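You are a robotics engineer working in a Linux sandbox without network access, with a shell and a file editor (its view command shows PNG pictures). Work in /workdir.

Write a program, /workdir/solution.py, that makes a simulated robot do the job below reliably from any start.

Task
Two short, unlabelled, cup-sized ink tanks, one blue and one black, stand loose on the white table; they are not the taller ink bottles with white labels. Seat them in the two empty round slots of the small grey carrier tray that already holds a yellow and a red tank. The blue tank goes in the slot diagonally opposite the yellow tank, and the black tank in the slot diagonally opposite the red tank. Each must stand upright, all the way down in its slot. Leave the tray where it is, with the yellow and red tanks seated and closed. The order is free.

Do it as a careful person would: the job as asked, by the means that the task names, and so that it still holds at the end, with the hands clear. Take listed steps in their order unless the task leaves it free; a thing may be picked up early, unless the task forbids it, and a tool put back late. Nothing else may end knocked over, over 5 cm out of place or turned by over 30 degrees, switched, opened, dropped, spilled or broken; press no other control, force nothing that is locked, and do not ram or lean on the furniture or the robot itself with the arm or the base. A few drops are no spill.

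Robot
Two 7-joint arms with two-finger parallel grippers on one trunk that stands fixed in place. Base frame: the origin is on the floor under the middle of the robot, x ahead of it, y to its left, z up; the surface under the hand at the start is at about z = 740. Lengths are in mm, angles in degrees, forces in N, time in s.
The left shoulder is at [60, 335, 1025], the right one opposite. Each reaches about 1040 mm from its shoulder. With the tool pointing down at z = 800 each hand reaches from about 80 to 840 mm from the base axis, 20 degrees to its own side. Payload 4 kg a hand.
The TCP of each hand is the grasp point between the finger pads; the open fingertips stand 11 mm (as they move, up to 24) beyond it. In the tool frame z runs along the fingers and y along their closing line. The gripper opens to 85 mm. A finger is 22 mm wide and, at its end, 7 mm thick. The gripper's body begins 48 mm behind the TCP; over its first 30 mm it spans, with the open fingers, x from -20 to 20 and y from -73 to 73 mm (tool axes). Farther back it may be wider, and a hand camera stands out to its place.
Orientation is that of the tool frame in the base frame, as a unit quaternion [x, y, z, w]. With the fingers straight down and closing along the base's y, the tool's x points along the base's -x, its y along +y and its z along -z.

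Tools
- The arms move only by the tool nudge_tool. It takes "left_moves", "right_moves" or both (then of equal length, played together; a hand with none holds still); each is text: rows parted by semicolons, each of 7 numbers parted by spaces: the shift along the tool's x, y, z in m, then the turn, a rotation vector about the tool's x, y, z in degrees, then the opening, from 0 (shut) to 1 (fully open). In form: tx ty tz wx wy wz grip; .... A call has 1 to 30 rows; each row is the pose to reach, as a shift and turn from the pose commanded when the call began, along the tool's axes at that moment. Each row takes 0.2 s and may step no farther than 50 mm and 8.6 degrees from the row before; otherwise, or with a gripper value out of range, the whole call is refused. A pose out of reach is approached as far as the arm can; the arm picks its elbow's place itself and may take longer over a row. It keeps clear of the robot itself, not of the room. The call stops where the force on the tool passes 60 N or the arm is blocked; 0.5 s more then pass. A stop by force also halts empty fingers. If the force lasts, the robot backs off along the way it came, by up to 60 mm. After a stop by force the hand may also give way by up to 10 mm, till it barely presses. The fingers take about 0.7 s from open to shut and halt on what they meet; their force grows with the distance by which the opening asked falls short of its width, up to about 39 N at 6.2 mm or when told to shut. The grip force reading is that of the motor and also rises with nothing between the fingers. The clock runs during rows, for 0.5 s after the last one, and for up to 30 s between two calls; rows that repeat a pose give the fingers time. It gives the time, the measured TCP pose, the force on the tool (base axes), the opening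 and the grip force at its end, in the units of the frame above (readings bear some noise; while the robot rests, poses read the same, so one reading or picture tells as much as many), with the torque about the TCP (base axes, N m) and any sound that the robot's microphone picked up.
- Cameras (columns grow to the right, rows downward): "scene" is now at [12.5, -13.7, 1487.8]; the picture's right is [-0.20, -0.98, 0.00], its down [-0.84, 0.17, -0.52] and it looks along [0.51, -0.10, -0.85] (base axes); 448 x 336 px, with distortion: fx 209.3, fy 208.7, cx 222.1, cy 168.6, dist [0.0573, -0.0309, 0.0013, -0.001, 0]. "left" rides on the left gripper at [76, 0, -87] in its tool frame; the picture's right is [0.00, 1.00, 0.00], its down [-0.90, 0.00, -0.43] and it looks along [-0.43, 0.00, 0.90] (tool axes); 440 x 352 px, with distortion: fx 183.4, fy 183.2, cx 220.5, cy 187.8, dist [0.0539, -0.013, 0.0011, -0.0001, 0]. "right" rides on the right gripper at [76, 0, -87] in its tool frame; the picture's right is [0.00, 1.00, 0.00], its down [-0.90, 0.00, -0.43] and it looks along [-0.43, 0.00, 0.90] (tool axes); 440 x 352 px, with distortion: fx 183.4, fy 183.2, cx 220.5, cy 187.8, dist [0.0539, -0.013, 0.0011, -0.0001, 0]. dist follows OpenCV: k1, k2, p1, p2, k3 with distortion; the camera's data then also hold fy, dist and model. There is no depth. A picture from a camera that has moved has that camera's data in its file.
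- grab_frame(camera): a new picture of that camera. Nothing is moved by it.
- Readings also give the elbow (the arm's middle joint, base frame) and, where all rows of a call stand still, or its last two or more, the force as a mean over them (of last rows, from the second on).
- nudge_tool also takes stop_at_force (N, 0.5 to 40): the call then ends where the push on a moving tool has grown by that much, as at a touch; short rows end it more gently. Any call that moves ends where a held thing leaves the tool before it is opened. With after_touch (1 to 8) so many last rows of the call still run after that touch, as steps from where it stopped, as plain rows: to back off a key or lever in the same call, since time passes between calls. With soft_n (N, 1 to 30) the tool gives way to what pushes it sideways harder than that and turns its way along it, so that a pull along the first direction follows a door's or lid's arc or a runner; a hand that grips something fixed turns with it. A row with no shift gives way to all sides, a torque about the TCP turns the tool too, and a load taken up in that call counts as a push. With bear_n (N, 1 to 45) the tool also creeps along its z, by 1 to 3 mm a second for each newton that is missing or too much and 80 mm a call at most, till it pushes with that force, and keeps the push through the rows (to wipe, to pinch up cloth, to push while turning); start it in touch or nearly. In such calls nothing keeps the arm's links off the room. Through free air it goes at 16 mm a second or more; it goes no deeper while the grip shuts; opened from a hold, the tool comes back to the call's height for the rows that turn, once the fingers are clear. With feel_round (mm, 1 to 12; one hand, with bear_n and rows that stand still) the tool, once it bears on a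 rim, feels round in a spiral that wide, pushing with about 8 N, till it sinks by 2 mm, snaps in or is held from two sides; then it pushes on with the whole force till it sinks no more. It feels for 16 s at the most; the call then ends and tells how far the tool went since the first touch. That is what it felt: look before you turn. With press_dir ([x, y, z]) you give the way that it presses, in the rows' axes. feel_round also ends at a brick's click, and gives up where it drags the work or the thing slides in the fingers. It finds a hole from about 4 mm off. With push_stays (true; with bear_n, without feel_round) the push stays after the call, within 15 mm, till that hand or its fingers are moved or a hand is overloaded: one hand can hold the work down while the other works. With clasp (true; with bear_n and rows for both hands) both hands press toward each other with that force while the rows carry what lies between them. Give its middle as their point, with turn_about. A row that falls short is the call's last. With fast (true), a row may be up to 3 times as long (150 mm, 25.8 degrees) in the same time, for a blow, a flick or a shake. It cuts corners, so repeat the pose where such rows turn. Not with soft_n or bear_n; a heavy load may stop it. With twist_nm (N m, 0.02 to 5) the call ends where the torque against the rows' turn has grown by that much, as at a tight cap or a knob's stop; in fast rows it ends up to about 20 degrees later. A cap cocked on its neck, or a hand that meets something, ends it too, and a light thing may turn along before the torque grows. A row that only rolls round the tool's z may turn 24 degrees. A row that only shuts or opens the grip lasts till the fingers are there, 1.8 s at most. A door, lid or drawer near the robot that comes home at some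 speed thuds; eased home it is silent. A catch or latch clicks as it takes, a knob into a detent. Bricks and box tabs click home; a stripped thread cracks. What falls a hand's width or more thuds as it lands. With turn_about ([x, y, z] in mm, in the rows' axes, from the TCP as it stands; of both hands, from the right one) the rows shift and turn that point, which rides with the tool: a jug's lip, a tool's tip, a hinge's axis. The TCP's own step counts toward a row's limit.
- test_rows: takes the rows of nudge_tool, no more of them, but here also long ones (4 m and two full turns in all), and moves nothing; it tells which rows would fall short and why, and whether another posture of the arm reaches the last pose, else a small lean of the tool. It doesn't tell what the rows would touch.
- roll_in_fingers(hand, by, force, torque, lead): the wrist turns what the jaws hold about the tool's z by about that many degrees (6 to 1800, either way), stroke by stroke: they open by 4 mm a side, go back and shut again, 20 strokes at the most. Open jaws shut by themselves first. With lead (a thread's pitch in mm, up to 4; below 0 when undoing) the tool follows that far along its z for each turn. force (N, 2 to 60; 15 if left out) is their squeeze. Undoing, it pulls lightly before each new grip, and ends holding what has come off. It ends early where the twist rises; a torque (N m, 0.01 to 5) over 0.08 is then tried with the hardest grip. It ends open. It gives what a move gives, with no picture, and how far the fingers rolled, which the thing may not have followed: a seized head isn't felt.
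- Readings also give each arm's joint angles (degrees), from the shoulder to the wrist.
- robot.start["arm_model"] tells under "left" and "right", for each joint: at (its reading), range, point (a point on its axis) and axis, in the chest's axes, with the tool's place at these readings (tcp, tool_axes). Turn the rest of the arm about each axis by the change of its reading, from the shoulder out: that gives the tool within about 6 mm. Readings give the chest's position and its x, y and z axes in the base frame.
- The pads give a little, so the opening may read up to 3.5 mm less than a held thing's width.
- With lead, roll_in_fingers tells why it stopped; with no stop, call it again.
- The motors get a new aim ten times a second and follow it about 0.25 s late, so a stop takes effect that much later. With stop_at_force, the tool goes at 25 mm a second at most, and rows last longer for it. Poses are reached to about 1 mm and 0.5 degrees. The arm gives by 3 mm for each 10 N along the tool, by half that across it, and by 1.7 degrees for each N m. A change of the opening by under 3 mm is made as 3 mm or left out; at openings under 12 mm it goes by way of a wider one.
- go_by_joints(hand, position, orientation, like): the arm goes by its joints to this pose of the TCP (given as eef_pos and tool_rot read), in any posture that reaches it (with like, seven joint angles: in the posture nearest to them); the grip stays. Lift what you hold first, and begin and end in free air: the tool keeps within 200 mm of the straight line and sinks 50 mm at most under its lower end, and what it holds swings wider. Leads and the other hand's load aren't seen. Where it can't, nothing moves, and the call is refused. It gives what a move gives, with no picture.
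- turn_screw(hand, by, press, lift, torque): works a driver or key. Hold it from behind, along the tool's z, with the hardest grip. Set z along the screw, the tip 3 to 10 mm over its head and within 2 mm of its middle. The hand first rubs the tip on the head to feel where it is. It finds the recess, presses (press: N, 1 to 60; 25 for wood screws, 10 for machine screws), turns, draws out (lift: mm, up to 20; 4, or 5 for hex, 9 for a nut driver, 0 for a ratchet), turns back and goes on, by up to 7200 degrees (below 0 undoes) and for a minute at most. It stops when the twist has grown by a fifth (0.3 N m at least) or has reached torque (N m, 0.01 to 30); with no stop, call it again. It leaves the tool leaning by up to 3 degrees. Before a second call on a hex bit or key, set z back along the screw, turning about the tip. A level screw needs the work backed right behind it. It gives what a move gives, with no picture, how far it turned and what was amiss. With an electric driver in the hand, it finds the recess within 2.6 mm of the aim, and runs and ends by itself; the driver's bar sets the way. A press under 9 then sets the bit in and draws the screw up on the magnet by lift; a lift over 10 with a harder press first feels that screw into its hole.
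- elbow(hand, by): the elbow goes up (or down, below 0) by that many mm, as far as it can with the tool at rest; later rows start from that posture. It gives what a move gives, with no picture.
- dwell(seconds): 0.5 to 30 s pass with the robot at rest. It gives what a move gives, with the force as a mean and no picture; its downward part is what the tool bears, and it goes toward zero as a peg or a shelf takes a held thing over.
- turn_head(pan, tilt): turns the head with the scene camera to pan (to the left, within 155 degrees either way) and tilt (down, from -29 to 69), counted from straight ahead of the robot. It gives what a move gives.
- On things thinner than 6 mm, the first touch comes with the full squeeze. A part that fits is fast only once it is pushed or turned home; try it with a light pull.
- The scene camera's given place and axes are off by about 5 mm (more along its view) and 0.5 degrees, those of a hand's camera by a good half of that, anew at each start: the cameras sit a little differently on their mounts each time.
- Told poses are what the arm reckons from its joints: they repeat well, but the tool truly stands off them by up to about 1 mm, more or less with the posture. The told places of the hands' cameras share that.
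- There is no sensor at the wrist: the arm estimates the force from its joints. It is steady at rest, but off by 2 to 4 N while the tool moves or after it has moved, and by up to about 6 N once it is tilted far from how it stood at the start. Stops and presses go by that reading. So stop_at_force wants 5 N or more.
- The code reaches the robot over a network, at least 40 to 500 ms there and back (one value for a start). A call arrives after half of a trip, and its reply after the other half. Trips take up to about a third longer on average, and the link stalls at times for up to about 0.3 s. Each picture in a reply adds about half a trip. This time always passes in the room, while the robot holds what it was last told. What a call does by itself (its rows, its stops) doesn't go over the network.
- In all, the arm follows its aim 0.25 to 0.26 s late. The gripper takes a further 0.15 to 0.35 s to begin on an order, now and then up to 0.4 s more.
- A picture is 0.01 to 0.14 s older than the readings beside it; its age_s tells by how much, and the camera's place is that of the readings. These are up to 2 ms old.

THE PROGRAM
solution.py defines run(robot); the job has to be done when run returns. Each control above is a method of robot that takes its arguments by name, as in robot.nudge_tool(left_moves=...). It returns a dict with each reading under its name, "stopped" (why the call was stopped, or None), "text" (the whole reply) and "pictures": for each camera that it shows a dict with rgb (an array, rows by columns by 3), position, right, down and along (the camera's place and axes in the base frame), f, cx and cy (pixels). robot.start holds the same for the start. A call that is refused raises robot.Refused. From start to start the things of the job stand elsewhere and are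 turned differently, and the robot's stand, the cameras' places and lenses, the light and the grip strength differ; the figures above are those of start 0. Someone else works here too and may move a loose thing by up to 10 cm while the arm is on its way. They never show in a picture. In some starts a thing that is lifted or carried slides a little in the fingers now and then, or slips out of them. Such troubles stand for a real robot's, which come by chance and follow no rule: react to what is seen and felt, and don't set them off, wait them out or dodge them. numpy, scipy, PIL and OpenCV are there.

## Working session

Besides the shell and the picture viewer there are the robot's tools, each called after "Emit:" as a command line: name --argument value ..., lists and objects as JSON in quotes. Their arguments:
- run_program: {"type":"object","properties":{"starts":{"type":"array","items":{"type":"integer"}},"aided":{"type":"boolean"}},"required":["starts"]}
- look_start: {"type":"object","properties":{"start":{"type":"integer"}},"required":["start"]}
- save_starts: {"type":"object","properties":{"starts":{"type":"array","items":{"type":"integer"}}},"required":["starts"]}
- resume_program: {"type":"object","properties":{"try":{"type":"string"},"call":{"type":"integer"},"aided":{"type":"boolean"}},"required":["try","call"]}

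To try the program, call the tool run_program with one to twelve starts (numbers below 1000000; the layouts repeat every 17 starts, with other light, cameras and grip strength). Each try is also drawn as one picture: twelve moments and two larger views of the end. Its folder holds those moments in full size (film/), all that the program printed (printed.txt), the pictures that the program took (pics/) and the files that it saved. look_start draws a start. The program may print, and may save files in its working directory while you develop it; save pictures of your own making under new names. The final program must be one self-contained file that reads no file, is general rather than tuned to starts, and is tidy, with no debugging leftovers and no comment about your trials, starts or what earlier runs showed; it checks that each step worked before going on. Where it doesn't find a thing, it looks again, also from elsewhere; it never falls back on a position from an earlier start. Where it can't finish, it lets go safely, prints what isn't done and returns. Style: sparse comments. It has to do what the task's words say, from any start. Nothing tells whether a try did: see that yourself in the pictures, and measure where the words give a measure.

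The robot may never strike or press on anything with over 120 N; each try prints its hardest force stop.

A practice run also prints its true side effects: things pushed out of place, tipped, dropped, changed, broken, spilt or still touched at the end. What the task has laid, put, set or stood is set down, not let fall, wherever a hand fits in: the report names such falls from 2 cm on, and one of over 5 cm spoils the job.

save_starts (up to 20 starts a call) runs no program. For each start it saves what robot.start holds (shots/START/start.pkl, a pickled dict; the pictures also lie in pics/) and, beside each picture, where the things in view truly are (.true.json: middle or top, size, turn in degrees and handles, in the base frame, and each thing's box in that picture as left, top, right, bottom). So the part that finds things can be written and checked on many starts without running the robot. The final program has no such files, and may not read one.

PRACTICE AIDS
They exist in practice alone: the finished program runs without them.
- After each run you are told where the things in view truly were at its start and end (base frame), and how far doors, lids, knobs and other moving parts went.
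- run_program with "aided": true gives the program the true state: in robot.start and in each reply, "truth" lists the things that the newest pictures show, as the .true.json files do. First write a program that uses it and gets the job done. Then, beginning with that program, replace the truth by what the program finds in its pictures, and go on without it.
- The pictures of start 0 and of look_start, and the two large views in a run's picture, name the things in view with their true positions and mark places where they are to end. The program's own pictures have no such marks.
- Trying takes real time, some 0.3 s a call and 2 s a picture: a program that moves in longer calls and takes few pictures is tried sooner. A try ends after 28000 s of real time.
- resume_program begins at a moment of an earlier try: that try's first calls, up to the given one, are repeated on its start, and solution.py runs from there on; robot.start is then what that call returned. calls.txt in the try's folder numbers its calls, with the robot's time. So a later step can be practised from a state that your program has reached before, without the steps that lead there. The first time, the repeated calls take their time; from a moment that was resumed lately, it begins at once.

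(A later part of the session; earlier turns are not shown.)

```bash
cd /workdir && ls && cat build.sh && wc -l parts/* && cat parts/a_geom.py
```

```text
__pycache__
base_exp.py
build.sh
cam.py
e0.py
e1.py
e2.py
e3.py
e4.py
e5.py
e6.py
e7.py
e8.py
ev.py
kin.py
lay.py
m1.png
m2.png
mont.py
mounts.pkl
parts
parts_old
pics
runs
shots
solution.py
start0
#!/bin/sh
# ./build.sh dev -> with logging wrapper; ./build.sh -> final
cd /workdir
cat parts/a_geom.py parts/b_vision.py parts/c_plan.py parts/d_job.py > solution.py
[ "$1" = dev ] && cat parts/z_dev.py >> solution.py
[ -n "$2" ] && cat "$2" >> solution.py
python3 -m py_compile solution.py && wc -l solution.py
  159 parts/a_geom.py
  281 parts/b_vision.py
  222 parts/c_plan.py
  329 parts/d_job.py
   66 parts/z_dev.py
 1057 total
"""Seat the loose blue and black ink tanks in the carrier tray. Units: mm, degrees, N."""
from dataclasses import dataclass, replace
from itertools import product

import cv2
import numpy as np
from scipy import ndimage
from scipy.spatial.transform import Rotation

TABLE = 740.0
FARTHEST = 900.0
UP = np.array([0.0, 0.0, 1.0])
SIDE = {"left": 1.0, "right": -1.0}
COLOURS = ("blue", "black")

# Tanks and slots are rounded squares in section. Heights count from the foot.
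TANK_RADIUS, TANK_SHOULDER, TANK_HEIGHT, LYING_AXIS = 22.0, 68.0, 83.0, 20.5
INK_HALF, INK_HEIGHT, INK_POWER = 18.8, 56.5, 2.45
SLOT_PITCH, SLOT_HALF, SLOT_POWER = 45.0, 22.0, 2.78
SLOT_FLOOR, SLOT_RIM = 3.0, 5.7

# A stance is (x, y, z, az, tilt): the fingers lean from the vertical toward az by tilt, close
# level, and have the camera on the side of az. az is not wrapped, so it tells the wrist's twist.
RISE = np.array([0.0, 0.0, 1.0, 0.0, 0.0])
TILT, GRIP_HEIGHT, SHALLOW, DEEP = 45.0, 52.0, 16.5, 10.0
WIDE, AJAR, EASED = 85.0, 64.0, 54.0
TRAVEL, STANDOFF = TABLE + 135, 85.0


class Trouble(Exception):
    """A step did not work; the job goes on from a new look."""


def heading(az):
    a = np.radians(az)
    return np.stack([np.cos(a), np.sin(a), 0 * a], -1)


def bearing(v):
    return np.degrees(np.arctan2(v[..., 1], v[..., 0]))


def wrap(angle, period=360.0):
    return (angle + period / 2) % period - period / 2


def spin(axis, angle):
    return Rotation.from_rotvec(np.asarray(axis) * angle, degrees=True).as_matrix()


def apart(a, b):
    return np.linalg.norm(a[..., :2] - b[..., :2], axis=-1)


def ramp(x, zero, one):
    return np.clip((x - zero) / (one - zero), 0, 1)


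def stance_at(p, az, back=0.0, rise=0.0, tilt=TILT):
    return np.array([*(p - back * heading(az) + rise * UP), az, tilt], float)


def shifted(stance, ahead, left=0.0):
    return stance + np.array([*(ahead * heading(stance[3]) + left * heading(stance[3] + 90)), 0, 0])


def tool_axes(stances):
    az, tilt = stances[..., 3], np.radians(stances[..., 4:])
    z, y = heading(az) * np.sin(tilt) - UP * np.cos(tilt), heading(az - 90)
    return np.stack([np.cross(y, z), y, z], -1)


def between(stances, step, turn=7.0):
    path = [stances[0]]
    for a, b in zip(stances, stances[1:]):
        count = int(max(np.linalg.norm((b - a)[:3]) / step, np.linalg.norm((b - a)[3:]) / turn)) + 1
        path += list(np.linspace(a, b, count + 1)[1:])


@dataclass
class Pose:
    p: np.ndarray
    axes: np.ndarray

    @classmethod
    def of(cls, stance):
        return cls(stance[:3], tool_axes(stance))

    def to_base(self, points):
        return self.p + points @ self.axes.T

    def to_local(self, points):
        return (points - self.p) @ self.axes

    def turn_to(self, other):
        return Rotation.from_matrix(self.axes.T @ other.axes).as_rotvec(degrees=True)


CAMERA = Pose(np.array([76.35, 0.0, -86.7]), spin((0, 1, 0), -25.47) @ spin(UP, 90))


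@dataclass
class Tank:
    """p is the middle of the foot if it stands; if it lies, p is the middle of the ink and yaw
    points from there to the cap."""
    p: np.ndarray
    yaw: float = 0.0
    lying: bool = False

    def spine(self):
        if self.lying:
            return self.p - 28 * heading(self.yaw), heading(self.yaw)
        return self.p, UP

    def cylinders(self):
        return [(*self.spine(), TANK_RADIUS, TANK_SHOULDER), (*self.spine(), 10.0, TANK_HEIGHT)]

    def balls(self):
        foot, axis = self.spine()
        across = heading(self.yaw + 90)
        balls = [(*(foot + axis * h), r) for h, r in ((22, 22), (36, 22), (50, 22), (74, 10))]
        balls += [(*(foot + axis * 7 + spin(axis, a) @ across * 15), 7) for a in range(0, 360, 45)]
        return np.array(balls)


@dataclass
class Tray:
    """yaw points from the yellow tank to the red one; side tells to which side of it they stand."""
    p: np.ndarray
    yaw: float
    side: float

    def slot(self, colour):
        along, across = {"yellow": (-1, 1), "red": (1, 1), "blue": (1, -1), "black": (-1, -1)}[colour]
        return self.p + SLOT_PITCH / 2 * (along * heading(self.yaw)
                                          + across * self.side * heading(self.yaw + 90))

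    def entry(self, colour):
        """The az at which the fingers stay clear of the neighbours, with blue going in first."""
        return wrap(self.yaw + self.side * {"blue": 50, "black": 45}[colour])

    def cylinders(self):
        return ([(self.slot(c), UP, TANK_RADIUS, 98.0) for c in ("yellow", "red")]
                + [(self.slot(c), UP, 24.0, SLOT_RIM) for c in COLOURS])


def hand_balls(width):
    """The hand as balls (x, y, z, radius) in the tool frame; the first is its camera."""
    tip, half = 11 + 57 * (np.cos(np.arcsin(0.652 - (WIDE - width) / 114)) - 0.758), width / 2
    balls = [(76, 0, -100, 32), (0, 0, -110, 40), (0, 0, -155, 46), (0, 0, -210, 48), (0, 0, -270, 52)]
    for s in (-1, 1):
        balls += [(x, s * (half + 3.5), tip - z, 4) for x in (-7, 0, 7) for z in (4, 13)]
        balls += [(x, s * (half + 6), tip - 26, 8) for x in (-4, 4)]
        balls += [(x, s * (half + 16), tip - 50, 14) for x in (-3, 3)]
        balls += [(0, s * (34 + half / 2.2), -66, 20), (0, s * 18, -70, 24)]
    return np.array(balls, float)
```

```bash
cd /workdir && cat parts/b_vision.py
```

```text
# ---------------------------------------------------------------- seeing

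def sample(image, uv):
    flat = uv.reshape(-1, 2).astype(np.float32)
    rows = np.pad(flat, ((0, -len(flat) % 1024), (0, 0))).reshape(-1, 1024, 2)
    return cv2.remap(image, rows, None, cv2.INTER_LINEAR).ravel()[:len(flat)].reshape(uv.shape[:-1])


class View:
    """A hand camera's picture, with maps of what its pixels look like.

    mount is the camera's shift and turn against its told pose."""

    def __init__(self, picture, told, width, mount):
        self.pic, self.told, self.mount = picture, told, mount
        axes = told.axes @ CAMERA.axes.T
        self.tool = Pose(told.p - axes @ CAMERA.p, axes)
        self.clear = self.unhidden(hand_balls(width)[1:])
        rgb = picture["rgb"].astype(np.float32) + 1
        light = rgb.min(2)
        lit = (self.clear > 0) & (light >= np.percentile(light[self.clear > 0], 60))
        rgb /= np.median(rgb[lit], 0)
        r, g, b = rgb.transpose(2, 0, 1)
        low, high = rgb.min(2), rgb.max(2)
        level = cv2.morphologyEx(cv2.blur(low, (5, 5)), cv2.MORPH_CLOSE, np.ones((51, 51), np.uint8))
        level = np.maximum(cv2.blur(level, (15, 15)), 0.3)
        tint, value = (high - low) / (high + 0.09), high / level
        bluish = ramp((b - r) / (b + r + 0.12), 0.12, 0.28)

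        def filled(mask, size):
            return cv2.morphologyEx(mask.astype(np.float32), cv2.MORPH_CLOSE, np.ones((size, size), np.uint8))

        blue = filled(bluish * ramp(b, 0.2, 0.3), 3)
        colourless = ramp(tint, 0.4, 0.25) * (1 - bluish)
        maps = {
            "blue": blue,
            "blue top": blue,
            "black": filled(colourless * ramp(value, 0.58, 0.32), 3),
            "black top": filled(colourless * ramp(value, 0.36, 0.2), 5),
            "yellow": ramp((g - b) / (g + b + 0.12), 0.2, 0.4) * ramp(g / r, 0.62, 0.75),
            "red": ramp((r - g) / (r + g + 0.12), 0.25, 0.4),
            "grey": ramp(value, 0.8, 0.6) * ramp(value, 0.12, 0.22) * ramp(tint, 0.3, 0.18),
            "table": ndimage.minimum_filter((low > 0.62 * level) & (cv2.blur(tint, (3, 3)) < 0.22) & (low > 0.25), 3),
            "shade": r,
            "light": rgb.mean(2) ** 2,
        }
        self.maps = {key: image.astype(np.float32) for key, image in maps.items()}

    def unhidden(self, balls):
        mask = np.ones(self.pic["rgb"].shape[:2], np.float32)
        mask[:2] = mask[-2:] = mask[:, :2] = mask[:, -2:] = 0
        shell = np.array([d for d in product((-1, 0, 1), repeat=3) if any(d)], float)
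        shell /= np.linalg.norm(shell, axis=1, keepdims=True)
        for ball in balls:
            uv = self.project(self.tool.to_base(ball[:3] + shell * (1.1 * ball[3] + 3)))
            uv = uv[uv[:, 0] > -1e3]
            if len(uv) > 2:
                cv2.fillConvexPoly(mask, cv2.convexHull(uv.round().astype(np.int32)), 0)
        return mask

    def camera(self, mount=None):
        mount = self.mount if mount is None else mount
        return Pose(self.told.to_base(mount[:3]), self.told.axes @ spin(mount[3:], 1))

    def project(self, points, mount=None):
        local = self.camera(mount).to_local(points)
        depth = np.maximum(local[..., 2], 1e-3)
        x, y = local[..., 0] / depth, local[..., 1] / depth
        k1, k2, p1, p2, k3 = self.pic["dist"]
        r2 = np.minimum(x * x + y * y, 4.0)
        gain = 1 + r2 * (k1 + r2 * (k2 + r2 * k3))
        u = self.pic["f"] * (x * gain + 2 * p1 * x * y + p2 * (r2 + 2 * x * x)) + self.pic["cx"]
        v = self.pic["fy"] * (y * gain + 2 * p2 * x * y + p1 * (r2 + 2 * y * y)) + self.pic["cy"]
        return np.where((r2 < 4.0)[..., None], np.stack([u, v], -1), -1e4)

    def read(self, key, points):
        """A map's values at points in space, and whether they are in sight."""
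        uv = self.project(points)
        seen = sample(self.clear, uv)
        return seen * sample(self.maps[key], uv), seen


class Patch:
    """A grid over part of the table on which views are laid over each other."""

    def __init__(self, views, low, high, step):
        self.views, self.step = views, step
        self.xy = np.stack(np.meshgrid(*(np.arange(a, b, step) for a, b in zip(low[:2], high[:2])),
                                       indexing="ij"), -1)
        span = np.arange(-round(72 / step), round(72 / step) + 1) * step
        self.offsets = np.stack(np.meshgrid(span, span, indexing="ij"), -1)

    def layers(self, key, height):
        points = np.dstack([self.xy, np.full(self.xy.shape[:2], TABLE + height)])
        return map(np.array, zip(*(view.read(key, points) for view in self.views)))

    def plane(self, key, height):
        shown, seen = self.layers(key, height)
        return shown.sum(0) / np.maximum(seen.sum(0), min(2, len(self.views)))

    def table(self):
        shown, _ = self.layers("table", 0)
        return shown.max(0)

    def match(self, plane, kernel):
        return cv2.filter2D(plane, -1, kernel.astype(np.float32), borderType=cv2.BORDER_CONSTANT)

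    def ring(self, inner, outer):
        r = np.linalg.norm(self.offsets, axis=-1)
        inside = (r >= inner) & (r <= outer)
        return inside / inside.sum()

    def box(self, yaw, start, end, half, hollow=0):
        along, across = self.offsets @ heading(yaw)[:2], self.offsets @ heading(yaw + 90)[:2]
        depth = np.minimum(np.minimum(along - start, end - along), half - abs(across))
        inside = (depth >= 0) & (depth <= (hollow or half))
        return inside / inside.sum()

    def best(self, score, height=0.0):
        cell = np.unravel_index(score.argmax(), score.shape)
        return float(score[cell]), np.append(self.xy[cell], TABLE + height)

    def find_tray(self):
        grey = self.plane("grey", 4)
        planes = {"yellow": self.plane("yellow", 32), "red": self.plane("red", 42)}
        planes.update({c: np.maximum(grey, self.plane(c, 50)) for c in COLOURS})
        discs = {c: np.maximum(self.match(plane, self.ring(0, 17)), 0) for c, plane in planes.items()}
        found = []
        for yaw, side in product(range(-180, 180, 6), (1, -1)):
            tray = Tray(np.zeros(3), yaw, side)
            at = {c: np.roll(disc, -np.round(tray.slot(c)[:2] / self.step).astype(int), (0, 1))
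                  for c, disc in discs.items()}
            score, p = self.best(np.sqrt(at["yellow"] * at["red"]) * (0.3 + 0.35 * (at["blue"] + at["black"])))
            found.append((score, replace(tray, p=p)))
        return max(found, key=lambda f: f[0])

    def find_tank(self, colour, tray, ruled_out=()):
        """Best match on the table, standing or lying; bottles fail by their label and their height."""
        flat, ink, cap = (self.plane(colour, h) for h in (LYING_AXIS, 47, 79))
        from_tray = apart(self.xy, tray.p)
        likely = np.maximum(ramp(self.match(self.table(), self.ring(28, 48)), 0.3, 0.55), from_tray < 60)
        likely *= 0.5 + 0.5 * ramp(np.linalg.norm(self.xy, axis=-1), FARTHEST + 40, FARTHEST)
        for p in ruled_out:
            likely *= apart(self.xy, p) > 30
        capped = self.match(cap, self.ring(0, 7))
        standing = (0.45 * self.match(self.plane(colour + " top", 50), self.ring(0, 17))
                    + 0.25 * self.match(flat, self.ring(0, 14)) + 0.3 * capped
                    - self.match(ink ** 2, self.ring(25, 35))
                    - 0.3 * self.match(self.plane(colour, 125) ** 2, self.ring(0, 8)))
        score, p = self.best(likely * standing)
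        found = [(score, Tank(p))]
        off_tray = np.min([apart(self.xy, tray.slot(c)) for c in COLOURS + ("yellow", "red")], 0) > 28
        for yaw in range(-180, 180, 5):
            body = self.match(flat, self.box(yaw, -25, 25, 18))
            body *= 0.5 + 0.5 * ramp(self.match(flat, self.box(yaw, 49, 56, 8)), 0.05, 0.45)
            around = self.match(flat ** 2, 0.5 * self.box(yaw, 31, 44, 18) + self.box(yaw, -40, 68, 32, 9))
            score, p = self.best(likely * off_tray * (body - around - 0.2 * capped), LYING_AXIS)
            found.append((score, Tank(p, yaw, True)))
        return max(found, key=lambda f: f[0])


def rounded_square(half, power, yaw, count=64):
    """Points of the outline and their outward normals."""
    d = heading(np.arange(count) * 360 / count)
    points = half * d / (abs(d) ** power).sum(1, keepdims=True) ** (1 / power)
    normals = np.sign(d) * abs(d) ** (power - 1)
    turn = spin(UP, yaw).T
    return points @ turn, normals / np.linalg.norm(normals, axis=1, keepdims=True) @ turn


def find_edges(image, uv, ahead, counted, reach):
    """Near each pixel, the edge that is dark inside and light outside, and how far it is trusted."""
    steps = np.arange(-reach, reach + 0.01, 0.25)
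    normal = (ahead - uv)[:, ::-1] * (-1, 1)
    normal /= np.linalg.norm(normal, axis=1, keepdims=True) + 1e-9
    line = uv[:, None] + steps[:, None] * normal[:, None]
    light, dark = (sample(image, line + s * normal[:, None]) for s in (0.8, -0.8))
    rise, contrast = light - dark, (light - dark) / (light + 0.2)
    peak = (contrast * (1 - 0.3 * (steps / reach) ** 2)).argmax(1)
    near = rise * (abs(steps - steps[peak, None]) <= 1.8)
    weight = np.maximum(near - 0.6 * near.max(1, keepdims=True), 0)
    shift = (weight * steps).sum(1) / (weight.sum(1) + 1e-9)
    trust = counted * ramp(contrast.max(1), 0.06, 0.2) * (abs(steps[peak]) < reach)
    return uv + shift[:, None] * normal, normal, trust


def fit_edges(outlines, start, spread, reaches=(6, 4, 3, 2.5, 2.5)):
    """Fit parameters, each within about its spread of its start, so that outlines lie on edges.

    outlines(x) lists (image, pixels, pixels a little farther anticlockwise, which count). Returns
    the parameters and, for each outline, the share of its counted points that found their edge."""
    start, spread, z = np.array(start, float), np.array(spread, float), np.zeros(len(start))
    for reach in reaches:
        drawn = outlines(start + z * spread)
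        edges, normals, trust = map(np.concatenate, zip(*(find_edges(*o, reach) for o in drawn)))

        def misses(z):
            return ((np.vstack([o[1] for o in outlines(start + z * spread)]) - edges) * normals).sum(1)

        miss = misses(z)
        slope = np.column_stack([misses(z + 0.01 * e) - miss for e in np.eye(len(z))]) / 0.01
        step = 0 * z
        for scale in reach / np.array([2, 4, 6, 6, 6]):
            weight = 4 * trust / (1 + ((miss + slope @ step) / scale) ** 2)
            step = -np.linalg.solve(slope.T * weight @ slope + np.eye(len(z)), slope.T * weight @ miss + z)
        z = z + step
    hits = np.split((abs(misses(z)) < 0.8) & (trust > 0.3), np.cumsum([len(o[1]) for o in drawn])[:-1])
    return start + z * spread, [hit.sum() / max(o[3].sum(), 12) for hit, o in zip(hits, drawn)]


def level_outline(view, key, points, normals, counted, mount=None):
    uv, ahead = (view.project(p, mount) for p in (points, points + np.cross(UP, normals)))
    return view.maps[key], uv, ahead, counted & (sample(view.clear, uv) > 0.9)


def finger_outline(view, mount):
    """The corner, the end and the lower edge of the wide open pads."""
    points, ahead = [], []
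    for s in (-1, 1):
        points += [(9.5, s * y, 11) for y in np.linspace(44, 48, 5)]
        points += [(x, s * 42.6, 11) for x in np.linspace(-5, 5, 6)]
        points += [(-11, s * 42.6, z) for z in np.linspace(-16, 3, 10)]
        ahead += [(0, -1, 0)] * 5 + [(-s, 0, 0)] * 6 + [(0, 0, -s)] * 10
    points = np.array(points)
    uv, ahead = (view.project(view.tool.to_base(p), mount) for p in (points, points + ahead))
    return view.maps["light"], uv, ahead, np.ones(len(points), bool)


def tray_outline(view, tray, feet, mount=None):
    """The outer wall of the two slots where it shows against the table; tanks at feet may hide it."""
    eye, parts = view.camera(mount).p, []
    for colour in COLOURS:
        p, n = rounded_square(SLOT_HALF, SLOT_POWER, tray.yaw)
        p = p + tray.slot(colour)
        p[:, 2] += SLOT_RIM * ramp(((p - eye) * n).sum(1), -1, 1)
        local = (p - tray.p) @ spin(UP, tray.yaw)
        free = (tray.side * local[:, 1] < -12) & ((abs(local[:, 0]) > 5) | (abs(local[:, 1]) > 38))
        for foot, height in product([tray.slot("yellow"), tray.slot("red"), *feet], range(6, 80, 10)):
            crossing = eye + (p - eye) * ((foot[2] + height - eye[2]) / (p[:, 2:] - eye[2]))
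            free &= apart(crossing, foot) > (25 if height < TANK_SHOULDER else 15)
        parts.append((p, n, free))
    return level_outline(view, "light", *map(np.concatenate, zip(*parts)), mount)


def calibrate(views, tray, feet):
    """The tray's place and the camera's mount, from the slots and the fingers in several views."""
    def outlines(x):
        return ([tray_outline(view, replace(tray, p=x[:3], yaw=x[3]), feet, x[4:]) for view in views]
                + [finger_outline(view, x[4:]) for view in views])

    x, shares = fit_edges(outlines, [*tray.p[:2], TABLE, tray.yaw, *np.zeros(6)],
                          (8, 8, 0.7, 10, 1.5, 1.5, 2, 0.3, 0.3, 0.3), (9, 7, 5, 4, 3, 2.5, 2.5))
    return replace(tray, p=x[:3], yaw=x[3]), x[4:], np.mean(shares[:len(views)])


def fit_tray(view, tray, feet):
    def moved(x):
        return replace(tray, p=np.append(x[:2], tray.p[2]), yaw=x[2])

    x, shares = fit_edges(lambda x: [tray_outline(view, moved(x), feet)], [*tray.p[:2], tray.yaw], (3, 3, 1.5))
    return moved(x), shares[0]


def fit_tank(view, colour, tank):
    """Place and yaw of a standing tank from the outline of its ink seen from above, and how well
    outline and colour fit."""
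    eye = view.camera().p

    def outlines(x):
        points, normals = rounded_square(x[3], INK_POWER, x[2])
        points = points + (x[0], x[1], tank.p[2] + INK_HEIGHT)
        at_cap = eye + (points - eye) * ((tank.p[2] + 80 - eye[2]) / (points[0, 2] - eye[2]))
        return [level_outline(view, "shade", points, normals, apart(at_cap, x) > 11)]

    fits = [fit_edges(outlines, (*tank.p[:2], tank.yaw + turn, INK_HALF), (4, 4, 30, 0.5)) for turn in (0, 30, 60)]
    x, shares = max(fits, key=lambda f: f[1][0])
    foot = np.append(x[:2], tank.p[2])
    inked, seen = view.read(colour + " top", foot + UP * INK_HEIGHT + 14 * heading(np.arange(0, 360, 10)))
    return Tank(foot, wrap(x[2], 90)), shares[0] * ramp(inked.sum() / max(seen.sum(), 12), 0.2, 0.5)
```

```bash
cd /workdir && cat parts/c_plan.py
```

```text
# ---------------------------------------------------------------- planning

def shoulder(hand):
    return np.array([60.0, 335.0 * SIDE[hand], 1025.0])


def natural_az(hand, p):
    return bearing(p - shoulder(hand))


def reach(hand, stances):
    """About how many mm the arm has to spare; the wrist twists farther inward than outward."""
    wrist = stances[..., :3] - 310 * tool_axes(stances)[..., 2]
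    span = np.linalg.norm(wrist - shoulder(hand), axis=-1)
    twist = -SIDE[hand] * (stances[..., 3] - natural_az(hand, wrist))
    return np.min([715 - span, span - 242, 3 * (twist + 140), 3 * (190 - twist)], 0)


def placed(stances, balls):
    return stances[:, None, :3] + np.einsum("nij,mj->nmi", tool_axes(stances), balls[:, :3])


def gap(stances, balls, cylinders):
    """For each stance, the least distance of balls that ride on the tool to the cylinders."""
    centres, least = placed(stances, balls), np.full((len(stances), len(balls)), 100.0)
    for foot, axis, radius, height in cylinders:
        along = (centres - foot) @ axis
        radial = np.linalg.norm(centres - foot - along[..., None] * axis, axis=-1) - radius
        axial = abs(along - height / 2) - height / 2
        outside = np.hypot(np.maximum(radial, 0), np.maximum(axial, 0))
        least = np.minimum(least, outside + np.minimum(np.maximum(radial, axial), 0) - balls[:, 3])
    return least.min(1)


def headroom(stances, balls):
    return (placed(stances, balls)[..., 2] - balls[:, 3] - TABLE).min(1)


def in_hand(tank, grip):
    balls = tank.balls()
    return np.column_stack([Pose.of(grip).to_local(balls[:, :3]), balls[:, 3]])


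class Desk:
    """The table's extent and whatever else is on it: space that no view sees the table through."""

    LOW, HIGH, STEP = np.array([330.0, -560.0]), np.array([1020.0, 620.0]), 6.0

    def __init__(self, views, tray, tanks):
        patch = Patch(views, self.LOW, self.HIGH, self.STEP)
        self.xy = patch.xy
        seen = ndimage.binary_opening(patch.table() > 0.5, iterations=2)
        labels, _ = ndimage.label(seen)
        cells = np.argwhere(labels == np.bincount(labels[seen], minlength=1).argmax())
        top = np.zeros(seen.shape, np.uint8)
        cv2.fillConvexPoly(top, cv2.convexHull(cells[:, ::-1].astype(np.int32)), 1)
        self.inland = self.STEP * (ndimage.distance_transform_edt(top) - ndimage.distance_transform_edt(1 - top))
        solid = []
        for height in np.arange(2, 18) * self.STEP:
            shown, visible = patch.layers("table", height)
            solid.append((shown.max(0) < 0.7) & (visible.sum(0) > 1.5) & (self.inland > 8))
        solid = np.dstack(solid)
        known = apart(self.xy, tray.p) < 75
        for tank in tanks:
            foot, axis = tank.spine()
            for along in (15, 42, 68):
                known |= apart(self.xy, foot + axis * along) < 38
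        solid[known] = False
        solid = np.dstack([solid[..., :1], solid[..., :1], np.logical_or.accumulate(solid[..., ::-1], 2)[..., ::-1]])
        self.free = self.STEP * ndimage.distance_transform_edt(~solid)

    def cells(self, points):
        return np.moveaxis((points[..., :2] - self.LOW) / self.STEP, -1, 0)

    def from_edge(self, points):
        return ndimage.map_coordinates(self.inland, self.cells(points), order=1, mode="nearest")

    def from_clutter(self, points):
        level = (points[..., 2] - TABLE) / self.STEP
        free = ndimage.map_coordinates(self.free, [*self.cells(points), level], order=1, mode="nearest")
        return np.hypot(free, self.STEP * np.maximum(level - self.free.shape[2], 0))

    def crowding(self, stances, balls):
        return np.maximum(10 - (self.from_clutter(placed(stances, balls)) - balls[:, 3]).min(1), 0)


@dataclass
class Plan:
    """grip and end are the stances in which the tank is taken and stands again; path joins them."""
    hand: str
    grip: np.ndarray
    path: list
    end: np.ndarray
    to_tray: bool


class Planner:
    """Ways to take one tank a step nearer to its slot, the best first."""

    def __init__(self, desk, tray, tanks, colour, main):
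        self.desk, self.tray, self.colour, self.main = desk, tray, colour, main
        self.tank = tanks[colour]
        self.others = [tank for c, tank in tanks.items() if c != colour]
        self.things = tray.cylinders() + [c for tank in self.others for c in tank.cylinders()]

    def grips(self, hand, backs, tilts):
        tank, natural = self.tank, natural_az(hand, self.tank.p)
        if tank.lying:
            foot, axis = tank.spine()
            grips = np.array([stance_at(foot + axis * 38, tank.yaw + turn, rise=9.5, tilt=tilt)
                              for turn, tilt in product((-360, -180, 0, 180, 360), tilts)])
            cost = 0.2 * abs(grips[:, 3] - natural) + abs(grips[:, 4] - tilts[0])
        else:
            first = natural + wrap(tank.yaw + 45 - natural, 7.5)
            grips = np.array([stance_at(tank.p, first + turn, back, GRIP_HEIGHT)
                              for turn, back in product(np.arange(-90, 91, 7.5), backs)])
            cost = (0.4 * abs(grips[:, 3] - natural) + 0.5 * abs(wrap(grips[:, 3] - tank.yaw - 45, 90))
                    + apart(grips, tank.p))
        balls = np.vstack([hand_balls(AJAR), hand_balls(41)])
        clear = np.min([gap(grips + RISE * rise, balls, self.things) for rise in (0, 15, 30, 50)], 0)
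        spare = np.minimum(reach(hand, grips), reach(hand, grips + RISE * 80))
        cost += 6 * np.maximum(12 - clear, 0) + np.maximum(40 - spare, 0) + 2 * self.desk.crowding(grips, balls)
        usable = (clear > -2) & (spare > 0) & (headroom(grips, balls) > 0)
        return [(c, hand, grip) for c, grip in zip(cost[usable], grips[usable])]

    def spots(self):
        """Bare places in easy reach of the main hand and out of its way at the tray, the nearest first."""
        xy = self.desk.xy[::3, ::3].reshape(-1, 2)
        spots = np.column_stack([xy, np.full(len(xy), TABLE)])
        good = (self.desk.from_edge(spots) > 60) & (self.desk.from_clutter(spots + 15 * UP) > 45)
        good &= spots[:, 0] < self.tray.p[0] - 90
        good &= reach(self.main, np.array([stance_at(p, natural_az(self.main, p), rise=80) for p in spots])) > 70
        for colour, back in product(COLOURS, (0, 60, 120)):
            good &= apart(spots, self.tray.slot(colour) - back * heading(self.tray.entry(colour))) > 125
        for tank in self.others:
            good &= apart(spots, tank.p) > 115
        spots, chosen = spots[good], []
        for p in spots[np.argsort(apart(spots, self.tank.p))]:
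            if all(apart(p, q) > 45 for q in chosen):
                chosen.append(p)
        return chosen

    def route(self, hand, grip, end):
        """The best way in the air from grip to end: low, short, over the table and clear of things."""
        tank = in_hand(self.tank, grip)
        balls = np.vstack([hand_balls(41), tank])
        ends = np.array([grip, end])
        needed = min(8, gap(ends + RISE * 15, balls, self.things).min() - 1.5)
        across = bearing(end - grip) + 90
        vias = [grip + part * (end - grip) + np.array([*(aside * heading(across)), 0, 0])
                for part, aside in product((0.25, 0.5, 0.75), (-160, -100, -50, 50, 100, 160))]
        vias += [shifted(grip, *(70 * heading(a)[:2])) for a in range(0, 360, 45)]
        best = (np.inf, None)
        for lift, via in product((30, 55, 110), [(grip + end) / 2] + vias):
            keys = np.array([grip, via, end]) + RISE * lift
            path = between(keys, 10)
            cost = apart(path[1:], path[:-1]).sum() + 6 * lift
            if cost >= best[0] or reach(hand, path).min() < 0 or headroom(path, balls).min() < 8:
                continue
            clear = gap(path, balls, self.things)
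            cost += (2 * self.desk.crowding(path, balls).sum() + np.maximum(25 - clear, 0).sum()
                     + np.maximum(50 - self.desk.from_edge(path), 0).sum())
            if clear.min() >= needed and cost < best[0]:
                best = (cost, list(keys))
        return best[1]

    def transfers(self, grips, ends_for, to_tray=False):
        for _, hand, grip in sorted(grips, key=lambda g: g[0])[:8]:
            ends = np.array(ends_for(hand, grip)).reshape(-1, 5)
            balls = np.vstack([hand_balls(AJAR), in_hand(self.tank, grip)])
            usable = (reach(hand, ends) > 5) & (gap(ends, balls, self.things) > 6)
            for end in ends[usable & (headroom(ends, hand_balls(AJAR)) > 0)][:3]:
                path = self.route(hand, grip, end)
                if path:
                    yield Plan(hand, grip, path, end, to_tray)
                    break

    def plans(self, to_tray):
        spots, hands = self.spots(), list(SIDE)
        foot, axis = self.tank.spine()

        def before_slot(hand, grip):
            return [shifted(seat_stance(self.tray, self.colour), -STANDOFF)]

        def standing(hand, grip):
            tilt = grip[4] + 90 * self.tank.lying
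            offset = tool_axes(np.array([0, 0, 0, 0, tilt])) @ Pose.of(grip).to_local(foot)
            return [stance_at(p, natural_az(hand, p) + turn, offset[0], -offset[2], tilt)
                    for p, turn in product(spots, (0, 30, -30))]

        def lying_handier(hand, grip):
            flip = wrap(self.tank.yaw - grip[3])
            ends = [(np.array([*p[:2], grip[2], grip[3] + turn, grip[4]]), turn)
                    for p, turn in product(spots, range(-180, 181, 30))]
            return [end for end, turn in ends if any(
                reach(h, np.array([*end[:3], end[3] + flip + full, -25])) > 40
                for h, full in product(hands, (-360, 0, 360)))]

        if not self.tank.lying:
            if to_tray:
                yield from self.transfers(self.grips(self.main, [SHALLOW], ()), before_slot, True)
            spots = [p for p in spots if apart(p, foot) > 40]
            yield from self.transfers([(cost + 60 * (h != self.main), h, grip) for hand in hands for cost, h, grip
                                       in self.grips(hand, [DEEP, SHALLOW], ())], standing)
        else:
            yield from self.transfers([g for hand in hands for g in self.grips(hand, (), (-25, -32, -18))
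                                       if abs(wrap(g[2][3] - self.tank.yaw)) < 90], standing)
            yield from self.transfers([g for hand in hands for g in self.grips(hand, (), (20, 40, 0, -20, -40))],
                                      lying_handier)


def seat_stance(tray, colour):
    return stance_at(np.append(tray.slot(colour)[:2], TABLE), tray.entry(colour), SHALLOW, GRIP_HEIGHT)


def in_the_way(tank, tray, colour):
    """Whether a loose tank is where the hand works while it seats the tank of this colour."""
    seat = seat_stance(tray, colour)
    balls = np.vstack([hand_balls(AJAR), in_hand(Tank(np.append(tray.slot(colour)[:2], TABLE)), seat)])
    return gap(between([shifted(seat, -STANDOFF - 25), seat], 10), balls, tank.cylinders()).min() < 12
```

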